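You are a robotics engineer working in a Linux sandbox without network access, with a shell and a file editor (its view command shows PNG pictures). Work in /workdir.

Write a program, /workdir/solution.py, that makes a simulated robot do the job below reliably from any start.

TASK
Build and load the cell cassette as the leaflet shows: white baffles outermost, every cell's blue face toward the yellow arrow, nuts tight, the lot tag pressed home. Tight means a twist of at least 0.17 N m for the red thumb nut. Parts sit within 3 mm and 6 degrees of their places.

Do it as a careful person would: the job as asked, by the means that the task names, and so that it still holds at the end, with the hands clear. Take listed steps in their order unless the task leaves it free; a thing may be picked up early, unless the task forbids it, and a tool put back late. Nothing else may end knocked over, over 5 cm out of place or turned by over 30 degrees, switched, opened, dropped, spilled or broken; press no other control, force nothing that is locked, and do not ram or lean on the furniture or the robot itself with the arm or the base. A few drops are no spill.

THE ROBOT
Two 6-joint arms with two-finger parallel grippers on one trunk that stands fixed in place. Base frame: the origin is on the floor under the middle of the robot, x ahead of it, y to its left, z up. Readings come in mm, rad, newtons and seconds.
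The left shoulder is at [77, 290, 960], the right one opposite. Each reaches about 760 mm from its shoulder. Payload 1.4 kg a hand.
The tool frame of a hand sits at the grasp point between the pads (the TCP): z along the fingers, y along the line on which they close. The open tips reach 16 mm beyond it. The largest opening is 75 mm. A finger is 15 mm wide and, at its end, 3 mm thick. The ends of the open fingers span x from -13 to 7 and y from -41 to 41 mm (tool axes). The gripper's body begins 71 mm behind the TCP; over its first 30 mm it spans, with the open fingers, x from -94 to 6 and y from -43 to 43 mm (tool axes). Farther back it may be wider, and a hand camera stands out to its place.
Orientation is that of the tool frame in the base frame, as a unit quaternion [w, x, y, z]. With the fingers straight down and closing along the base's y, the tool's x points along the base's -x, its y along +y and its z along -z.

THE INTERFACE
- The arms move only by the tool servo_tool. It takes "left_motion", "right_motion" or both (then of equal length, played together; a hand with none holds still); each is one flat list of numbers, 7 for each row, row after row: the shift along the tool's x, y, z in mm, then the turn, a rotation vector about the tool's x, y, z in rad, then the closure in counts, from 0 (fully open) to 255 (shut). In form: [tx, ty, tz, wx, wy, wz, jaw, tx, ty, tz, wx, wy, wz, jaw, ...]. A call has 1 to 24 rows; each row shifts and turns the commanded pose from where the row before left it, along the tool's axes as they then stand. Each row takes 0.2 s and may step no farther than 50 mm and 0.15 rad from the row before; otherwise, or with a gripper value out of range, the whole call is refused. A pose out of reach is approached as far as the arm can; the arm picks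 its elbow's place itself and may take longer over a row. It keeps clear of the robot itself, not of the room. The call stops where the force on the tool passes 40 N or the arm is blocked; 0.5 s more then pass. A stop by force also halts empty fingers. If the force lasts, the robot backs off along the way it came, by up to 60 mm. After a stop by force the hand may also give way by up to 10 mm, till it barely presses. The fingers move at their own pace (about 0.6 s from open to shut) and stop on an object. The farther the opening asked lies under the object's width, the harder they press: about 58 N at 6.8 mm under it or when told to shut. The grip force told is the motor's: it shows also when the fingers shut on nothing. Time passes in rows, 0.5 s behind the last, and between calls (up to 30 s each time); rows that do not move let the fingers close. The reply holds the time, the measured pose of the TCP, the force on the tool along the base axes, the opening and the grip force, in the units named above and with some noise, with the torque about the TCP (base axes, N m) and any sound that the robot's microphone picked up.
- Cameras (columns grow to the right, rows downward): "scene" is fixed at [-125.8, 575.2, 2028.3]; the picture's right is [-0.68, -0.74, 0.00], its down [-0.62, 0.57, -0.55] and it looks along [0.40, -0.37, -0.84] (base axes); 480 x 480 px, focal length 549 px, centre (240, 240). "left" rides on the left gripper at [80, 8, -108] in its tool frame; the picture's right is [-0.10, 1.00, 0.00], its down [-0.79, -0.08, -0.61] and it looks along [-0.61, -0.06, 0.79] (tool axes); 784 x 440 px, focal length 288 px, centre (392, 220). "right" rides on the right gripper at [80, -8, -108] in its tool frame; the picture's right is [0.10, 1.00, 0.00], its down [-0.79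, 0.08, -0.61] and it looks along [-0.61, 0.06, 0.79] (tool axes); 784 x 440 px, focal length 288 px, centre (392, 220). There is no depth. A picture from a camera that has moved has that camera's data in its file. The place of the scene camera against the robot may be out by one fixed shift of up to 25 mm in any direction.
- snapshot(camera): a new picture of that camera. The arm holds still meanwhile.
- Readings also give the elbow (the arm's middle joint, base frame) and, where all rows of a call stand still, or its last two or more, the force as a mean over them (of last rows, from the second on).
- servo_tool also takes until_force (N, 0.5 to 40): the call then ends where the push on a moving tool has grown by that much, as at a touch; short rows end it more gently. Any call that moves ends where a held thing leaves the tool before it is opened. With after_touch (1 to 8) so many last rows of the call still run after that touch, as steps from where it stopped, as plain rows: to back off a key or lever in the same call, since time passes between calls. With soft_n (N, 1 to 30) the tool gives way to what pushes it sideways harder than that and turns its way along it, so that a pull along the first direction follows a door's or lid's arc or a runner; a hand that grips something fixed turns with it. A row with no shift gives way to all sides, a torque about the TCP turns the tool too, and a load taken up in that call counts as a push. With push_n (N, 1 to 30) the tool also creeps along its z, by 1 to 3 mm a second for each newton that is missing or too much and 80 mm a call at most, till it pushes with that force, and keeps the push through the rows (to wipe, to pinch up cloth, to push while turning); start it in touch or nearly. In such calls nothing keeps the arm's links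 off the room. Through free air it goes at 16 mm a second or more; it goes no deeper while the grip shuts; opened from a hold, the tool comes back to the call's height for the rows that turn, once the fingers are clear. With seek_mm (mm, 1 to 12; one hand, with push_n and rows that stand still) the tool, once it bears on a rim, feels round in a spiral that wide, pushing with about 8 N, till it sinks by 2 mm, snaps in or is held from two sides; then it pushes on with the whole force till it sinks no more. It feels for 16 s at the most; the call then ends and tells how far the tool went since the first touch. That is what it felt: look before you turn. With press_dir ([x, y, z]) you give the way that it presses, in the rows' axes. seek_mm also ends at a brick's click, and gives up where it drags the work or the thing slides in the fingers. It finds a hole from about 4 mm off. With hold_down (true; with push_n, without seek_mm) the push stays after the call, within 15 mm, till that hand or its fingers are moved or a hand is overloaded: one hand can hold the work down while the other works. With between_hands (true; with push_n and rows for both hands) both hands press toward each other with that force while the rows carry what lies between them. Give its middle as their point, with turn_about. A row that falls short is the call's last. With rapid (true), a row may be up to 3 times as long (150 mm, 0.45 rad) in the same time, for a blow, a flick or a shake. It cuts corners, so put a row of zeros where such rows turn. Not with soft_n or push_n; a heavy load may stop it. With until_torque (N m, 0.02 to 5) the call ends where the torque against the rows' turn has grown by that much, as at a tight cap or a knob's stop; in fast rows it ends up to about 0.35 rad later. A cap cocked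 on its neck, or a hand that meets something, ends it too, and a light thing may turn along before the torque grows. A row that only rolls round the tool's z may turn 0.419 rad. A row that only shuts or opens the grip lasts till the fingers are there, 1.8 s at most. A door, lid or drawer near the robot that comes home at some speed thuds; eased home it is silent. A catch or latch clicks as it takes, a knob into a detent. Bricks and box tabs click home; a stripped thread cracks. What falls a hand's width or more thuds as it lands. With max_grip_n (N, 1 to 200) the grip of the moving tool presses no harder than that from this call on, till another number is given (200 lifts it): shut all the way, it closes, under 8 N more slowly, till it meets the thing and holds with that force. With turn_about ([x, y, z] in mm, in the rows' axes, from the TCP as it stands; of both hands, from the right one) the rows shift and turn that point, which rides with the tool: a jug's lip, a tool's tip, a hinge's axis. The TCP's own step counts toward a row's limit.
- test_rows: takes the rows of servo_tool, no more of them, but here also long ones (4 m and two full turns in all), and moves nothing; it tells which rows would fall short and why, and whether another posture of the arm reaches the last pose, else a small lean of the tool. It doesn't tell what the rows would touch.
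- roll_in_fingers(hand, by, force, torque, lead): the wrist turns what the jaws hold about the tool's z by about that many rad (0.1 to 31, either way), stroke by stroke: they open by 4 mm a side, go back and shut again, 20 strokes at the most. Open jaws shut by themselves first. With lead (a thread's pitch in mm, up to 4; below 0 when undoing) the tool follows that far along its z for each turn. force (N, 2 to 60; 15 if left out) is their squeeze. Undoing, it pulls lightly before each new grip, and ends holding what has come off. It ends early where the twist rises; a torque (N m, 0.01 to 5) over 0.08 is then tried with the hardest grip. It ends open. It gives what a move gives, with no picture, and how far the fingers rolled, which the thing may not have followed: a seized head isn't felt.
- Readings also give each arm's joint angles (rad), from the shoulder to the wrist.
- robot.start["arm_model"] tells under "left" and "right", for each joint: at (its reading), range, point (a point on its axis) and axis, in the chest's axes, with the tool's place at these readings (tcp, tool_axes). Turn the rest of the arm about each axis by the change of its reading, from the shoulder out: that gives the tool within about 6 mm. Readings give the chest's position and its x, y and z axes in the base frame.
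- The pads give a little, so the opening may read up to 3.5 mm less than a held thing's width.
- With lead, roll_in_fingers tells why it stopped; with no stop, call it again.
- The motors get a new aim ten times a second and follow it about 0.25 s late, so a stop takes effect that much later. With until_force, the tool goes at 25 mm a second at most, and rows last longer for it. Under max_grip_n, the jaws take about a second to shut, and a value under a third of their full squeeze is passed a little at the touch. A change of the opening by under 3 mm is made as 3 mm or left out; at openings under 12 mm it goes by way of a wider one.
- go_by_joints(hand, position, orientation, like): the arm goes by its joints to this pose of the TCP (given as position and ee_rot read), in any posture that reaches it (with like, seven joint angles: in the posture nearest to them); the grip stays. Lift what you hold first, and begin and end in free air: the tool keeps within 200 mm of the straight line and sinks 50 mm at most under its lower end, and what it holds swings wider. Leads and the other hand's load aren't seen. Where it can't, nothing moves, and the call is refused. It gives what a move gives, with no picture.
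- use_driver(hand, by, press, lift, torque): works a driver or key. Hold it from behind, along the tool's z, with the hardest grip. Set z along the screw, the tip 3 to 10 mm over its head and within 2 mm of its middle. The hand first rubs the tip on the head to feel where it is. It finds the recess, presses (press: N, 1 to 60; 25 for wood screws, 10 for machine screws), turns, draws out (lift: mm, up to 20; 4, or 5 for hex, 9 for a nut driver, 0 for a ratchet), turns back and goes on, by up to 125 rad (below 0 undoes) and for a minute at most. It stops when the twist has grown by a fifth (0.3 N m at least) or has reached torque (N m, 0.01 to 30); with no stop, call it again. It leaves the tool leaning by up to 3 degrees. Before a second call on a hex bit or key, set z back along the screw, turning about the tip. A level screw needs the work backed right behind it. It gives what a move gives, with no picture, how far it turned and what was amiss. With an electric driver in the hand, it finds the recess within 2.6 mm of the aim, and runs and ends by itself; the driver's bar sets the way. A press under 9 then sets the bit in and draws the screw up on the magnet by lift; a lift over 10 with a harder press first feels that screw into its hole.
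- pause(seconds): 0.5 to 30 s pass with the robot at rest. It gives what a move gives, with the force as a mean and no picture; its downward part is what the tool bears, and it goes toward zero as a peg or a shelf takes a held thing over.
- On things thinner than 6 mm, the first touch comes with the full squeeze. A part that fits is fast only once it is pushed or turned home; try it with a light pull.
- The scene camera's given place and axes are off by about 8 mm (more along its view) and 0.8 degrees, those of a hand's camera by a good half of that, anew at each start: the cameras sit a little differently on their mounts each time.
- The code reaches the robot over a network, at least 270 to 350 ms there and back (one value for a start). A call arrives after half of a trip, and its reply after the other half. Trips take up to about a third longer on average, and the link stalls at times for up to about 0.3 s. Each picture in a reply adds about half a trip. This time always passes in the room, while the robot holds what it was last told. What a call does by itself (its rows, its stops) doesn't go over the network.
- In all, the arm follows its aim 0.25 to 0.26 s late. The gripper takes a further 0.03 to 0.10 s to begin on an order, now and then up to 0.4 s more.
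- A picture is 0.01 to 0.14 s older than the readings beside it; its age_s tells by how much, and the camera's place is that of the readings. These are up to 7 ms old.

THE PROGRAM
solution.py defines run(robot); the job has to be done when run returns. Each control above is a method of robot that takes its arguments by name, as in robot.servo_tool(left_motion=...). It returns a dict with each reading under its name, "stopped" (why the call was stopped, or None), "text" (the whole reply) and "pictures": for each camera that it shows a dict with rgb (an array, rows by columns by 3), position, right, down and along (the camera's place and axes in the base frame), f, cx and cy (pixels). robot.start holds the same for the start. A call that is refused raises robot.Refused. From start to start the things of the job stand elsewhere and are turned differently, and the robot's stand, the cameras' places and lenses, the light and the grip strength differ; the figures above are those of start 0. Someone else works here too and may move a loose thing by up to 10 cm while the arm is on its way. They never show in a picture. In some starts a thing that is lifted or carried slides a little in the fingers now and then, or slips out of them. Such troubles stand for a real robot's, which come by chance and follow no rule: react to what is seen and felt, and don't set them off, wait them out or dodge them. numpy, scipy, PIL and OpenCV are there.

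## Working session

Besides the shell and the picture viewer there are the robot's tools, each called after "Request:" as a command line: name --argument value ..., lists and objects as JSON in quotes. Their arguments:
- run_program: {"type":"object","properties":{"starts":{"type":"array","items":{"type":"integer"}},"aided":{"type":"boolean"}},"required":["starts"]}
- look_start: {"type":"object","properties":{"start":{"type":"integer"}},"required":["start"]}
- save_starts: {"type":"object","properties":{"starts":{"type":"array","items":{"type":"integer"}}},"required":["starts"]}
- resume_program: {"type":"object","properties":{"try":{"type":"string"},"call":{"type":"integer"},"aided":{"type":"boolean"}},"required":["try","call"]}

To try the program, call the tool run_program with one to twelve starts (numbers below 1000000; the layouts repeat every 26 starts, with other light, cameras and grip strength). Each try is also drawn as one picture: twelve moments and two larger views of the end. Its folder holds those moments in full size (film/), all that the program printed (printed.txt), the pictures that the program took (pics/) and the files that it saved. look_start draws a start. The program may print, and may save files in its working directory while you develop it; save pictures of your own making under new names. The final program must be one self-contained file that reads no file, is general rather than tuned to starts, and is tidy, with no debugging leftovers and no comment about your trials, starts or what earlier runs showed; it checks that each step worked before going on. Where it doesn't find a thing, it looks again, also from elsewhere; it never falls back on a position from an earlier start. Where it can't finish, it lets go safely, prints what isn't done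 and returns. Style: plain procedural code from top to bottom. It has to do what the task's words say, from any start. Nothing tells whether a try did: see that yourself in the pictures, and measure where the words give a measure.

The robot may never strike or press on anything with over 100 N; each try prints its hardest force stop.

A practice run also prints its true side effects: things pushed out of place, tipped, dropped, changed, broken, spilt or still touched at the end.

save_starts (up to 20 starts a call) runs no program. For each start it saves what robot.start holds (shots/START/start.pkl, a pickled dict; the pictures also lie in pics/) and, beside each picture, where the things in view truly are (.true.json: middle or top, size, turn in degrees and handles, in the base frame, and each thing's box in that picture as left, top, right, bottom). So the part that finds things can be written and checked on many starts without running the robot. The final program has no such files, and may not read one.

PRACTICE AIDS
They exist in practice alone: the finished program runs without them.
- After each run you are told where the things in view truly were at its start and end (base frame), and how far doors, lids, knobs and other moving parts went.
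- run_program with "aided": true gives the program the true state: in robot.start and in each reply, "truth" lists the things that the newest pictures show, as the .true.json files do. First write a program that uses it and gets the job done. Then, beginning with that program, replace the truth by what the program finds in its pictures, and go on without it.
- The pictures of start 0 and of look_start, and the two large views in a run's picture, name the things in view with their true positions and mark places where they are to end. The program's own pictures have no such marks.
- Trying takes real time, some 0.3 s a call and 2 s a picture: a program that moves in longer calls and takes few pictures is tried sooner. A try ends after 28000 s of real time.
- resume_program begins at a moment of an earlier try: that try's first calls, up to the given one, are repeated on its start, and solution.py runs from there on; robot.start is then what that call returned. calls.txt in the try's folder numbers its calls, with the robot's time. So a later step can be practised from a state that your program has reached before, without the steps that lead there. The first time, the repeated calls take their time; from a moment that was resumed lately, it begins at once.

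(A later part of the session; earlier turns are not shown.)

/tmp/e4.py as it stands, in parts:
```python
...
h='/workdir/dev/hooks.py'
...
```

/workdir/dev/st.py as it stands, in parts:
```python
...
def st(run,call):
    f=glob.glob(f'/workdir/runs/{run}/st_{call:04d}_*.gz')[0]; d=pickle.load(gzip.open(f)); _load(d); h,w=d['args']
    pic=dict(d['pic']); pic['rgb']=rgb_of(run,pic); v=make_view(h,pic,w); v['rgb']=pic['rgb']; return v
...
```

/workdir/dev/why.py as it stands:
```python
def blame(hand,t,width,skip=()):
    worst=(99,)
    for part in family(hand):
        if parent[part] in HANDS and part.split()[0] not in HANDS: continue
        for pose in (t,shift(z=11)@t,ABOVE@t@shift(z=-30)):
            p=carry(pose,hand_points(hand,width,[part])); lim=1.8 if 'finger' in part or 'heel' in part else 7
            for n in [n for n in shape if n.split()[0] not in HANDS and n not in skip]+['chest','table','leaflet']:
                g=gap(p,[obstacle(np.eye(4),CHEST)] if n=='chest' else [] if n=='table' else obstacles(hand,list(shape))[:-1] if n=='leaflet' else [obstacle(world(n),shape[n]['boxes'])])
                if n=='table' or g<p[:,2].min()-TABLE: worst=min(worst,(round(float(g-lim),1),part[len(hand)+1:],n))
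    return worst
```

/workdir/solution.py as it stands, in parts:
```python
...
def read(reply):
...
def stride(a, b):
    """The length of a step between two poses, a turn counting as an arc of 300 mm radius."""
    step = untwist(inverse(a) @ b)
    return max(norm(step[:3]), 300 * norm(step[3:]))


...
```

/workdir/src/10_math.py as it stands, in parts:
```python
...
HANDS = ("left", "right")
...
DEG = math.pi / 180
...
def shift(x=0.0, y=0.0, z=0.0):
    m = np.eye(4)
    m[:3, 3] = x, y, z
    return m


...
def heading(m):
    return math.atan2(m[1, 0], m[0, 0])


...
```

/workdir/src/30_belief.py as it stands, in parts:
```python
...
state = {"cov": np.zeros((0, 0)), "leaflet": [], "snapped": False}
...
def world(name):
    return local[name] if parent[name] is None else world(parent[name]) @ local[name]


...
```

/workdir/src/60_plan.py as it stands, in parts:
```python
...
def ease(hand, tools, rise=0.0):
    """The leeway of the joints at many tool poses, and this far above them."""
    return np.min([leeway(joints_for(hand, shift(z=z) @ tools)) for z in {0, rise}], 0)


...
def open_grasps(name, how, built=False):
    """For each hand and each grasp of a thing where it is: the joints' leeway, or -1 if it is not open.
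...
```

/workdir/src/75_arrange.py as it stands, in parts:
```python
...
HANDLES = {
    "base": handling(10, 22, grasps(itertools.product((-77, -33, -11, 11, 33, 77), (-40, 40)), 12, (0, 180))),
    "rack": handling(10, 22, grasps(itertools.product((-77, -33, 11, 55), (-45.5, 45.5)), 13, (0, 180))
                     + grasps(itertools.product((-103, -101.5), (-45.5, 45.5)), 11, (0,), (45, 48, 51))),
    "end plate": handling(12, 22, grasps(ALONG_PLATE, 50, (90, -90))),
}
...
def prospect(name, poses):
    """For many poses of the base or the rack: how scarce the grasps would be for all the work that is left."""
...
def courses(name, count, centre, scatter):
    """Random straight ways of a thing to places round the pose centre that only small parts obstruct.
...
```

```bash
cd /workdir && export OMP_NUM_THREADS=1 OPENBLAS_NUM_THREADS=1 && python - <<'EOF'
exec(open('/workdir/dev/st.py').read()); exec(open('dev/why.py').read())
for lab in ('comb2',):
    v=st('028_start21',337); print(state['table'])
    name='rack'; pose=world(name)
    ways, blocked = courses(name, 300, shift(-30) @ pose, (60, 70, 0.35)); print(len(ways),{k:int(h.sum()) for k,h in blocked.items()})
    far = np.array([stride(pose, goal) for goal in ways[:, -1]]); p=prospect(name, ways[:, -1]) - prospect(name, pose[None])
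    k=np.argsort(p+far/40)[:5]; print(p[k],far[k],ways[k,-1,:2,3].round(),[round(heading(w)/DEG) for w in ways[k,-1]])
    how=HANDLES['rack']; s=open_grasps('rack',how); print({h:int((s[h]>0).sum()) for h in HANDS})
    e=ease('right',pose@how['grasps'],22); ks=np.flatnonzero(e>.02); print(len(ks))
    b=sorted([(blame('right',pose@how['grasps'][i],24),how['grasps'][i][:2,3].round().tolist(),how['grasps'][i][:3,2].round(2).tolist(),round(e[i],2)) for i in ks],reverse=True)
    for x in b[:6]: print(x)
EOF
```

```text
(array([ 317.03, -426.76]), array([699.1 , 543.18]))
300 {'nut 1': 0, 'nut 2': 1, 'bar': 0}
[-16.35 -16.33 -16.74 -16.85 -16.12] [ 81.44  80.6  100.27 105.07  78.32] [[ 454. -277.]
 [ 451. -251.]
 [ 432. -261.]
 [ 439. -287.]
 [ 462. -281.]] [-178, -174, -177, 175, -179]
{'left': 0, 'right': 0}
51
((-1.8, 'finger a', 'cell 5'), [-30.0, 46.0], [-0.34, 0.0, -0.94], np.float64(0.71))
((-1.8, 'finger a', 'cell 5'), [-30.0, -46.0], [-0.34, 0.0, -0.94], np.float64(0.78))
((-1.8, 'finger a', 'cell 3'), [14.0, 46.0], [-0.34, 0.0, -0.94], np.float64(0.85))
((-1.8, 'finger a', 'cell 3'), [14.0, -46.0], [-0.34, 0.0, -0.94], np.float64(0.91))
((-1.8, 'finger a', 'cell 3'), [12.0, 46.0], [-0.17, 0.0, -0.98], np.float64(0.53))
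((-1.8, 'finger a', 'cell 3'), [12.0, -46.0], [-0.17, 0.0, -0.98], np.float64(0.6))
```

```bash
cd /workdir && wc -l src/*.py && cat src/00* src/10_math.py src/20_shapes.py src/30_belief.py 2>/dev/null
```

```text
   142 src/10_math.py
   140 src/20_shapes.py
   193 src/30_belief.py
   275 src/40_vision.py
   190 src/45_find.py
   252 src/50_motion.py
    99 src/55_survey.py
   329 src/60_plan.py
   378 src/70_skills.py
   277 src/75_arrange.py
   138 src/80_job.py
  2413 total
"""Builds and loads the cell cassette.

Every part has a small model made of convex solids. The hand cameras fit these models to the edges
and colours in their pictures, and one Kalman filter keeps the poses of the parts together with the
errors of the arms and of the camera mounts. Lengths are in mm, angles in rad unless they say
otherwise, and a pose is a 4 x 4 matrix.
"""
import contextlib
import itertools
import math

import cv2
import numpy as np
from scipy.optimize import linear_sum_assignment
from scipy.spatial import ConvexHull
from scipy.spatial.transform import Rotation

HANDS = ("left", "right")
SIDE = {"left": 1, "right": -1}
OTHER = {"left": "right", "right": "left"}
TABLE = 740.0
DEG = math.pi / 180
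X, Y, Z = 0, 1, 2
rng = np.random.default_rng(0)


# ---------------------------------------------------------------- poses

def frame(rot, at):
    m = np.eye(4)
    m[:3, :3], m[:3, 3] = rot, at
    return m


def shift(x=0.0, y=0.0, z=0.0):
    m = np.eye(4)
    m[:3, 3] = x, y, z
    return m


def turn(axis, angle):
    i, j = (axis + 1) % 3, (axis + 2) % 3
    m = np.eye(4)
    m[i, i] = m[j, j] = math.cos(angle)
    m[j, i] = math.sin(angle)
    m[i, j] = -m[j, i]
    return m


def on_table(x, y, yaw):
    return shift(x, y, TABLE) @ turn(Z, yaw)


def inverse(m):
    return frame(m[:3, :3].T, -m[:3, :3].T @ m[:3, 3])


def carry(m, points):
    return np.asarray(points, float) @ m[:3, :3].T + m[:3, 3]


def twist(v):
    """The pose that shifts by v[:3] and turns by the rotation vector v[3:]."""
    return frame(cv2.Rodrigues(np.array(v[3:], float))[0], v[:3])


def untwist(m):
    return np.r_[m[:3, 3], Rotation.from_matrix(m[:3, :3]).as_rotvec()]


def adjoint(m):
    """Carries a small twist from the frame m into the frame in which m is given."""
    a = np.zeros((6, 6))
    a[:3, :3] = a[3:, 3:] = m[:3, :3]
    a[:3, 3:] = np.cross(m[:3, 3], m[:3, :3].T).T
    return a


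def heading(m):
    return math.atan2(m[1, 0], m[0, 0])


def wrap(angle):
    return (angle + math.pi) % (2 * math.pi) - math.pi


def norm(v, axis=-1):
    return np.linalg.norm(v, axis=axis)


def spread(mm, degrees):
    """Standard deviations of a twist, from one or three shifts and one or three turns."""
    return np.r_[np.broadcast_to(mm, 3), np.broadcast_to(degrees, 3) * DEG]


DOWN = turn(Y, math.pi)


def tool_at(x, y, z, azimuth=0.0, lean=0.0):
    """A tool pose whose fingers lean from straight down toward the azimuth, away from the camera."""
    return shift(x, y, z) @ turn(Z, azimuth) @ turn(Y, -lean) @ DOWN


# ---------------------------------------------------------------- kinematics

UPPER_ARM, FOREARM, FOREARM_BEND = 264.0, math.hypot(245, 60), math.atan2(60, 245)
LOWEST = np.array([-2.0, -1.3, 0.42, -1.38, 0.2, -1.92])
HIGHEST = np.array([2.4, 1.9, 2.8, 1.40, 2.94, 1.92])


def forward(hand, q):
    """The pose of the TCP as the robot reckons it from the six joints."""
    s = SIDE[hand]
    return (shift(60, 300 * s, 960) @ turn(Z, -s * q[0]) @ shift(20) @ turn(Y, q[1]) @ shift(z=UPPER_ARM)
            @ turn(Y, q[2] - math.pi / 2) @ shift(245, 0, 60) @ turn(Y, q[3] - math.pi / 2) @ shift(z=-74)
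            @ turn(X, s * (q[4] - math.pi / 2)) @ turn(Z, s * q[5]) @ DOWN @ shift(44, 0, 166.3))


def backward(hand, tool):
    """The joints for one or many poses of the TCP. Beyond reach the elbow comes out below its straight angle."""
    s = SIDE[hand]
    tx, tz = np.moveaxis(tool[..., :3, 0], -1, 0), np.moveaxis(tool[..., :3, 2], -1, 0)
    wx, wy, wz = np.moveaxis(tool[..., :3, :] @ (-44, 0, -166.3, 1) - (60, 300 * s, 960), -1, 0)
    azimuth = np.arctan2(wy, wx)
    ca, sa = np.cos(azimuth), np.sin(azimuth)
    side = np.arcsin(np.clip(ca * tz[1] - sa * tz[0], -1, 1))
    pitch = np.arctan2(ca * tz[0] + sa * tz[1], -tz[2])
    cp, sp = np.cos(pitch), np.sin(pitch)
    out, up = np.hypot(wx, wy) - 74 * sp - 20, wz + 74 * cp
    cosine = (out ** 2 + up ** 2 - UPPER_ARM ** 2 - FOREARM ** 2) / (2 * UPPER_ARM * FOREARM)
    bend = np.arccos(np.clip(cosine, -1, 1))
    shoulder = np.arctan2(out, up) - np.arctan2(FOREARM * np.sin(bend), UPPER_ARM + FOREARM * np.cos(bend))
    elbow = bend + FOREARM_BEND - np.maximum(0, cosine - 1)
    level = np.array([-cp * ca, -cp * sa, -sp])
    roll = np.arctan2((tx * np.cross(tz, level, axis=0)).sum(0), (tx * level).sum(0))
    return np.stack([-s * azimuth, shoulder, elbow, math.pi - pitch - shoulder - elbow,
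                     math.pi / 2 + s * side, -s * roll], -1)


def leeway(q):
    """How far the joints stay inside their working range."""
    return np.minimum(q - LOWEST, HIGHEST - q).min(-1)


# ---------------------------------------------------------------- models

COLOURS = ("dark", "white", "teal", "red", "yellow", "blue", "table", "grey")


def box(x0, x1, y0, y1, z0, z1):
    return list(itertools.product((x0, x1), (y0, y1), (z0, z1)))


def slab(x, y, z0, z1):
    return box(-x, x, -y, y, z0, z1)


def tooth(x0, x1, y0, y1, z0, z1, cut0, cut1, rise):
    """A box whose top edges at both x ends are chamfered."""
    return box(x0, x1, y0, y1, z0, z1 - rise) + [(x, y, z1) for x in (x0 + cut0, x1 - cut1) for y in (y0, y1)]


def across(points):
    return [(y, x, z) for x, y, z in points]


def circle(x, y, z, radius, n=24):
    return [(x + radius * math.cos(a), y + radius * math.sin(a), z) for a in np.arange(n) * 2 * math.pi / n]


def rod(x, radius, z0, z1, n=24):
    return circle(x, 0, z0, radius, n) + circle(x, 0, z1, radius, n)


def teeth(y0, y1, z0, z1, end=100.0, bevel=3):
    """A row of teeth that leaves nine slots."""
    return [tooth(max(22 * k + 2.5, -end), min(22 * k + 19.5, end), y0, y1, z0, z1,
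                  3 if k > -5 else bevel, 3 if k < 4 else bevel, 4) for k in range(-5, 5)]


def inside(planes, points, margin=1e-6):
    return (points @ planes[:, :3].T + planes[:, 3] < margin).all(1)


def skin(points, gap):
    """Points all over the surface of a convex solid, about a gap apart."""
    hull = ConvexHull(np.array(points, float))
    found = []
    for a, b, c in hull.points[hull.simplices]:
        n = math.ceil(max(norm(a - b), norm(b - c), norm(c - a)) / gap * 2)
        i, j = np.tril_indices(n + 1)
        found.append(a + np.outer(i / n, b - a) + np.outer(j / n, c - b))
    found = np.concatenate([hull.points] + found)
    return found[np.unique((found / gap).round(), axis=0, return_index=True)[1]]


def model(solids, marks=(), step=4.0, sharp=0.85):
    """Prepares a model from convex solids and drawn outlines, each given as (points, colour).

    A colour may be a dict by face normal. The edges are sampled; each sample has a probe inside
    both of its faces, where the picture should show that face's colour.
    """
    hulls = [ConvexHull(np.array(points, float)) for points, _ in solids]
    planes = [np.unique(hull.equations.round(7), axis=0) for hull in hulls]
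    lines = []
    for hull, (_, colour) in zip(hulls, solids):
        for i, j in np.ndindex(hull.neighbors.shape):
            other = hull.neighbors[i, j]
            normals = hull.equations[[i, other], :3]
            if other > i and normals[0] @ normals[1] < 0.99999:
                a, b = hull.points[np.delete(hull.simplices[i], j)]
                inward = np.cross(normals, b - a) / norm(b - a)
                inward *= -np.sign((inward * normals[::-1]).sum(1))[:, None]
                paint = [colour.get(tuple(n.round().astype(int))) if isinstance(colour, dict) else colour
                         for n in normals]
                inward *= np.minimum(((hull.points - a) @ inward.T).max(0) / 2, 7)[:, None]
                lines.append((a, b, normals, inward, paint, False))
    for points, colour in marks:
        points = np.array(points, float)
        for a, b in zip(points, np.roll(points, -1, 0)):
            inward = 2 * np.cross((0, 0, 1), b - a) / norm(b - a)
            lines.append((a, b, np.eye(3)[[2, 2]], np.array([inward, inward]), [colour, None], True))
    rows = []
    for a, b, normals, inward, paint, drawn in lines:
        n = max(1, round(norm(b - a) / step))
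        paint = [COLOURS.index(c) if c else -1 for c in paint]
        rows += [(a + (b - a) * (k + 0.5) / n, (b - a) / n, normals, inward, paint, drawn) for k in range(n)]
    at, along, normals, inward, paint, drawn = (np.array(column) for column in zip(*rows))
    ring = [at + 0.2 * (math.cos(a) * normals[:, 0] + math.sin(a) * inward[:, 0] / norm(inward[:, :1]))
            for a in np.arange(24) * math.pi / 12 + 0.01]
    buried = sum(np.any([inside(p, r) for p in planes], 0).astype(int) for r in ring)
    smooth = ~drawn & ((normals[:, 0] * normals[:, 1]).sum(1) > sharp)
    keep = drawn | (buried < 12) | (~smooth & (buried > 12) & (buried < 23))
    probes = at[:, None] + inward
    covered = np.any([inside(p, (probes + 0.2 * normals).reshape(-1, 3)) for p in planes], 0)
    paint[covered.reshape(-1, 2)] = -1
    boxes = np.array([(hull.min_bound, hull.max_bound) for hull in hulls])
    return {"at": at[keep], "along": along[keep], "normals": normals[keep], "probes": probes[keep],
            "paint": paint[keep], "smooth": smooth[keep], "planes": planes, "boxes": boxes,
            "low": boxes.min((0, 1)), "high": boxes.max((0, 1)), "solids": [hull.points for hull in hulls],
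            "skin": np.concatenate([skin(hull.points, 2.5 * step) for hull in hulls])}


def base_model():
    solids = [(box(-156, 130, -84, 84, 0, 10), "dark"), (box(-156, -126, -84, 84, 10, 16), "dark")]
    for k in (-1, 1):
        solids += [(t, None) for t in teeth(35 * k, 45 * k, 10, 20)]
        solids.append((rod(STUD * k, 3, 10, STUD_TOP - 0.9, 16), None))
        for x in (-STUD, STUD):
            solids.append((tooth(x + 6.5, x + 11.5, 48 * k, 72 * k, 10, 16, 2.5, 0, 3), None))
            solids.append((tooth(x - 11.5, x - 6.5, 48 * k, 72 * k, 10, 16, 0, 2.5, 3), None))
    label = [(-154, -5, 16.1), (-128, -5, 16.1), (-128, 45.4, 16.1), (-154, 45.4, 16.1)]
    return model(solids, [(label, "yellow"), (circle(*TAG_HOLE, 16.1, 4.4, 12), None)])


def finger_model(k):
    """A finger whose pad lies in the plane y = 0 and whose back is on the side k."""
    knuckle = [(9.2, 6.2 * k, -15.1), (9.2, 0, -15.1), (-20.9, 0, -7.4)]
    tip = [(8.2, 1.8 * k, 12.7), (8.2, 0, 12.7), (-3, 2 * k, 14.9), (-3, 0, 14.9), (-16.8, 0, -0.5), (-16.8, 3 * k, -0.5)]
    root = [(9.1, 22.1 * k, -52.8), (-50, 0, -52), (9.1, 22.1 * k, -61.7), (9.2, 0, -61.7), (-57, 0, -61.7),
            (-57, 22.1 * k, -61.7)]
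    return model([(tip + knuckle, "dark"), (knuckle + root, "dark")], step=2, sharp=-2)


STUD, STUD_TOP, PITCH, TAG_HOLE = 114.0, 101.0, 22.0, (-141.3, -55.3)
UP, FRONT, BACK = (0, 0, 1), (-1, 0, 0), (1, 0, 0)
MODELS = {
    "base": base_model(),
    "rack": model([(slab(104, 70, 0, 8), "dark")] + [(t, None) for k in (-1, 1) for t in teeth(40 * k, 50 * k, 8, 30, bevel=0)]),
    "stand": model([(slab(45, 60, 0, 8), "dark")] + [(box(x + 6.5 * i, x + 12.5 * i, 28 * k, 52 * k, 8, 23.5), "dark")
                                                     for x, i, k in itertools.product((-27, 27), (-1, 1), (-1, 1))]),
    "block": model([(slab(18, 18, 0, 16), "dark")], [(circle(0, 0, 16.1, 4.9, 12), None)], step=3),
    "end plate": model([(solid, {UP: "white"}) for solid in (
        slab(6, 84, 0, 44), across(tooth(-65, 65, -6, 6, 44, 66, 2, 2, 3)), across(tooth(76, 84, -6, 6, 44, 66, 2, 0, 3)),
        across(tooth(-84, -76, -6, 6, 44, 66, 0, 2, 3)))], [(circle(0, 0, 66.1, 3.8, 12), None)], step=3),
    "comb": model([(solid, "teal") for solid in [box(-124, 124, -8.9, 0.6, 0, 14)] + teeth(0.6, 9, 0, 14, 101.5)], step=3),
    "cell": model([(slab(1.5, 64, 0, 64), {UP: "white", FRONT: "blue", BACK: "grey"})], step=3),
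    "baffle": model([(slab(1.5, 64, 0, 64), {UP: "white", FRONT: "grey", BACK: "grey"})], step=3),
    "bar": model([(slab(128, 11, 0, 10), "dark")], [(circle(k * STUD, 0, 10.1, 3.8, 12), None) for k in (-1, 1)]),
    "nut": model([(rod(0, 12.5, 5, 14), "red"), (rod(0, 6.5, 0, 5, 16), None)], [(circle(0, 0, 14.1, 3.7, 12), None)], step=3),
    "tag": model([(rod(0, 8.4, 0.3, 13.7), "yellow"), (rod(0, 3.8, -9, 0.3, 16) + circle(0, 0, -10, 3, 16), "yellow")], step=2),
}


# ---------------------------------------------------------------- what is known, and how well

parent, local, shape, place_in_state = {}, {}, {}, {}
arm_error = {hand: np.zeros(15) for hand in HANDS}
joints, seen_from, table_colour, listed_mount, listed_shift = {}, {}, {}, {}, {}
state = {"cov": np.zeros((0, 0)), "leaflet": [], "snapped": False}
ARM_SPREAD = np.r_[np.full(6, 3.5 * DEG), np.full(3, 2 * DEG), spread(40, 0.5)]
ARM_MISFIT = spread(1.0, 0.2)


def joint_error(q, e):
    """By how much the links stand off the joint readings q, through offsets and sag."""
    upper, fore = np.sin(q[..., 1:2]) - 0.5, np.sin(q[..., 1:2] + q[..., 2:3] - FOREARM_BEND) - 0.9
    return e[:6] + upper * (0, e[6], 0, 0, 0, 0) + fore * (0, e[7], e[8], 0, 0, 0)


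def trunk_error(e):
    return shift(60, 0, 960) @ twist(e[9:]) @ shift(-60, 0, -960)


def true_tool(hand, q, error=None):
    """Where the TCP truly is at these joint readings."""
    e = arm_error[hand] if error is None else error
    return trunk_error(e) @ forward(hand, q + joint_error(q, e))


def joints_for(hand, tool):
    """The joint readings at which the TCP is truly at this pose, or at each of many."""
    e = arm_error[hand]
    q = links = backward(hand, inverse(trunk_error(e)) @ tool @ inverse(local[hand]))
    for _ in range(3):
        q = links - joint_error(q, e)
    q[..., 2] -= 5 * np.maximum(0, FOREARM_BEND + 0.08 - links[..., 2])
    return q


def set_joints(hand, q):
    joints[hand] = q
    local[hand + " arm"] = true_tool(hand, q)


def world(name):
    return local[name] if parent[name] is None else world(parent[name]) @ local[name]


def lineage(name):
    return [] if name is None else [name] + lineage(parent[name])


def family(name):
    """The things that are modelled and ride on this one, itself included."""
    return [n for n in shape if name in lineage(n)]


def put(name, holder, pose, sigma=0.0, about=None):
    """Sets a thing's pose in its holder's frame and forgets what was known of it."""
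    if name not in place_in_state:
        size, n = (15 if name.endswith(" arm") else 6), len(state["cov"])
        place_in_state[name] = slice(n, n + size)
        state["cov"] = np.pad(state["cov"], (0, size))
    parent[name], local[name] = holder, pose
    state["cov"][place_in_state[name], :] = state["cov"][:, place_in_state[name]] = 0
    loosen(name, sigma, about)


def loosen(name, sigma, about=None):
    """Adds uncertainty to a thing, along its own axes or those of a frame given in the world."""
    part = place_in_state[name]
    added = np.eye(part.stop - part.start) * np.square(sigma)
    if about is not None:
        a = adjoint(inverse(world(name)) @ about)
        added = a @ added @ a.T
    state["cov"][part, part] += added


def loosen_on_table(name, mm, degrees):
    loosen(name, spread((mm, mm, 0.1), (0.03, 0.03, degrees)), shift(*world(name)[:3, 3]))


def remember():
    return dict(local), dict(arm_error), state["cov"].copy()


def restore(memory):
    local.update(memory[0])
    arm_error.update(memory[1])
    state["cov"] = memory[2].copy()


def nudge(step):
    for name, part in place_in_state.items():
        if name.endswith(" arm"):
            hand = name.split()[0]
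            arm_error[hand] = arm_error[hand] + step[part]
            set_joints(hand, joints[hand])
        elif step[part].any():
            local[name] = local[name] @ twist(step[part])


def arm_jacobian(hand):
    back = inverse(local[hand + " arm"])
    columns = []
    for e in np.eye(15) * 1e-5:
        d = back @ true_tool(hand, joints[hand], arm_error[hand] + e)
        columns.append(np.r_[d[:3, 3], d[2, 1], d[0, 2], d[1, 0]] / 1e-5)
    return np.array(columns).T


def arm_jacobians():
    return {hand + " arm": arm_jacobian(hand) for hand in HANDS}


def sensitivity(name, eye, arms):
    """How each number of the state moves a thing against a camera, as a twist in the thing's frame."""
    a, back = np.zeros((6, len(state["cov"]))), inverse(world(name))
    for sign, leaf in ((1, name), (-1, eye)):
        for node in lineage(leaf):
            block = sign * adjoint(back @ world(node))
            a[:, place_in_state[node]] += block @ arms[node] if node in arms else block
    return a


def tie(name, eye, arms):
    """Lets a thing's place on the table share the doubt about the camera that it was read from."""
    level, part = adjoint(inverse(world(name)) @ shift(*world(name)[:3, 3])), place_in_state[name]
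    f = np.eye(len(state["cov"]))
    f[part] -= level @ np.diag([1, 1, 0, 0, 0, 1]) @ np.linalg.inv(level) @ sensitivity(name, eye, arms)
    state["cov"] = f @ state["cov"] @ f.T


def set_opening(hand, width):
    for k, name in ((1, " finger a"), (-1, " finger b")):
        local[hand + name] = shift(y=k * SIDE[hand] * width / 2)


def kind(name):
    return name.rstrip(" 0123456789")


def add(name, holder, pose, sigma=0.0, body=None):
    shape[name] = body or MODELS[kind(name)]
    put(name, holder, pose, sigma)


def hand_over(name, holder, sigma):
    """Lets a thing ride on another holder, or on none, from where it is now."""
    put(name, holder, world(name) if holder is None else inverse(world(holder)) @ world(name), sigma)


def usual_joints(hand):
    return backward(hand, tool_at(400, 220 * SIDE[hand], 860))


def doubt_arm(hand, share):
    """An arm's errors may turn the tool by degrees, but they shift the TCP only a little."""
    put(hand + " arm", None, np.eye(4), share * ARM_SPREAD)
    set_joints(hand, usual_joints(hand))
    part = place_in_state[hand + " arm"]
    cov, slope = state["cov"][part, part], arm_jacobian(hand)[:3]
    cov -= cov @ slope.T @ np.linalg.solve(slope @ cov @ slope.T + (7 * share) ** 2 * np.eye(3), slope @ cov)


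def recentre():
    """Shifts and turns all that is known so that both TCPs are about where the robot reads them."""
    believed = np.array([true_tool(hand, usual_joints(hand))[:3, 3] for hand in HANDS])
    dx, dy, _ = believed[0] - believed[1]
    move = shift(400) @ turn(Z, math.atan2(dx, dy)) @ shift(*-believed.mean(0)[:2])
    for hand in HANDS:
        e = arm_error[hand]
        arm_error[hand] = np.r_[e[:9], untwist(shift(-60, 0, -960) @ move @ trunk_error(e) @ shift(60, 0, 960))]
        doubt_arm(hand, 0.4)
    for name in shape:
        if parent[name] is None:
            put(name, None, move @ local[name])
            loosen_on_table(name, 8, 2)


def add_hand(hand):
    s = SIDE[hand]
    doubt_arm(hand, 1.0)
    put(hand, hand + " arm", np.eye(4))
    put(hand + " eye", hand, listed_mount[hand], spread((5, 5, 7), 0.6))
    add(hand + " finger a", hand, np.eye(4), body=finger_model(s))
    add(hand + " finger b", hand, np.eye(4), body=finger_model(-s))
    for finger, k in ((" a", s), (" b", -s)):
        heel = [(x, y * k, z) for x, z, thick in ((-16.8, -0.5, 3), (-94, -49, 22), (-94, -62, 22), (-50, -62, 22)) for y in (0, thick)]
        add(hand + " heel" + finger, hand + " finger" + finger, np.eye(4), body=model([(heel, None)], step=2))
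    add(hand + " carriage", hand + " finger a", np.eye(4), body=model([(box(-50, 10, -37 * s, 23 * s, -77, -62), None)]))
    add(hand + " body", hand, np.eye(4), body=model([(box(-94, 9, -43, 43, -240, -73), None),
                                                     (box(9, 85, 2 * s, 14 * s, -128, -114), None)], step=5))
    add(hand + " camera", hand + " eye", np.eye(4), body=model([(slab(14, 14, -26, -2), None)]))
```

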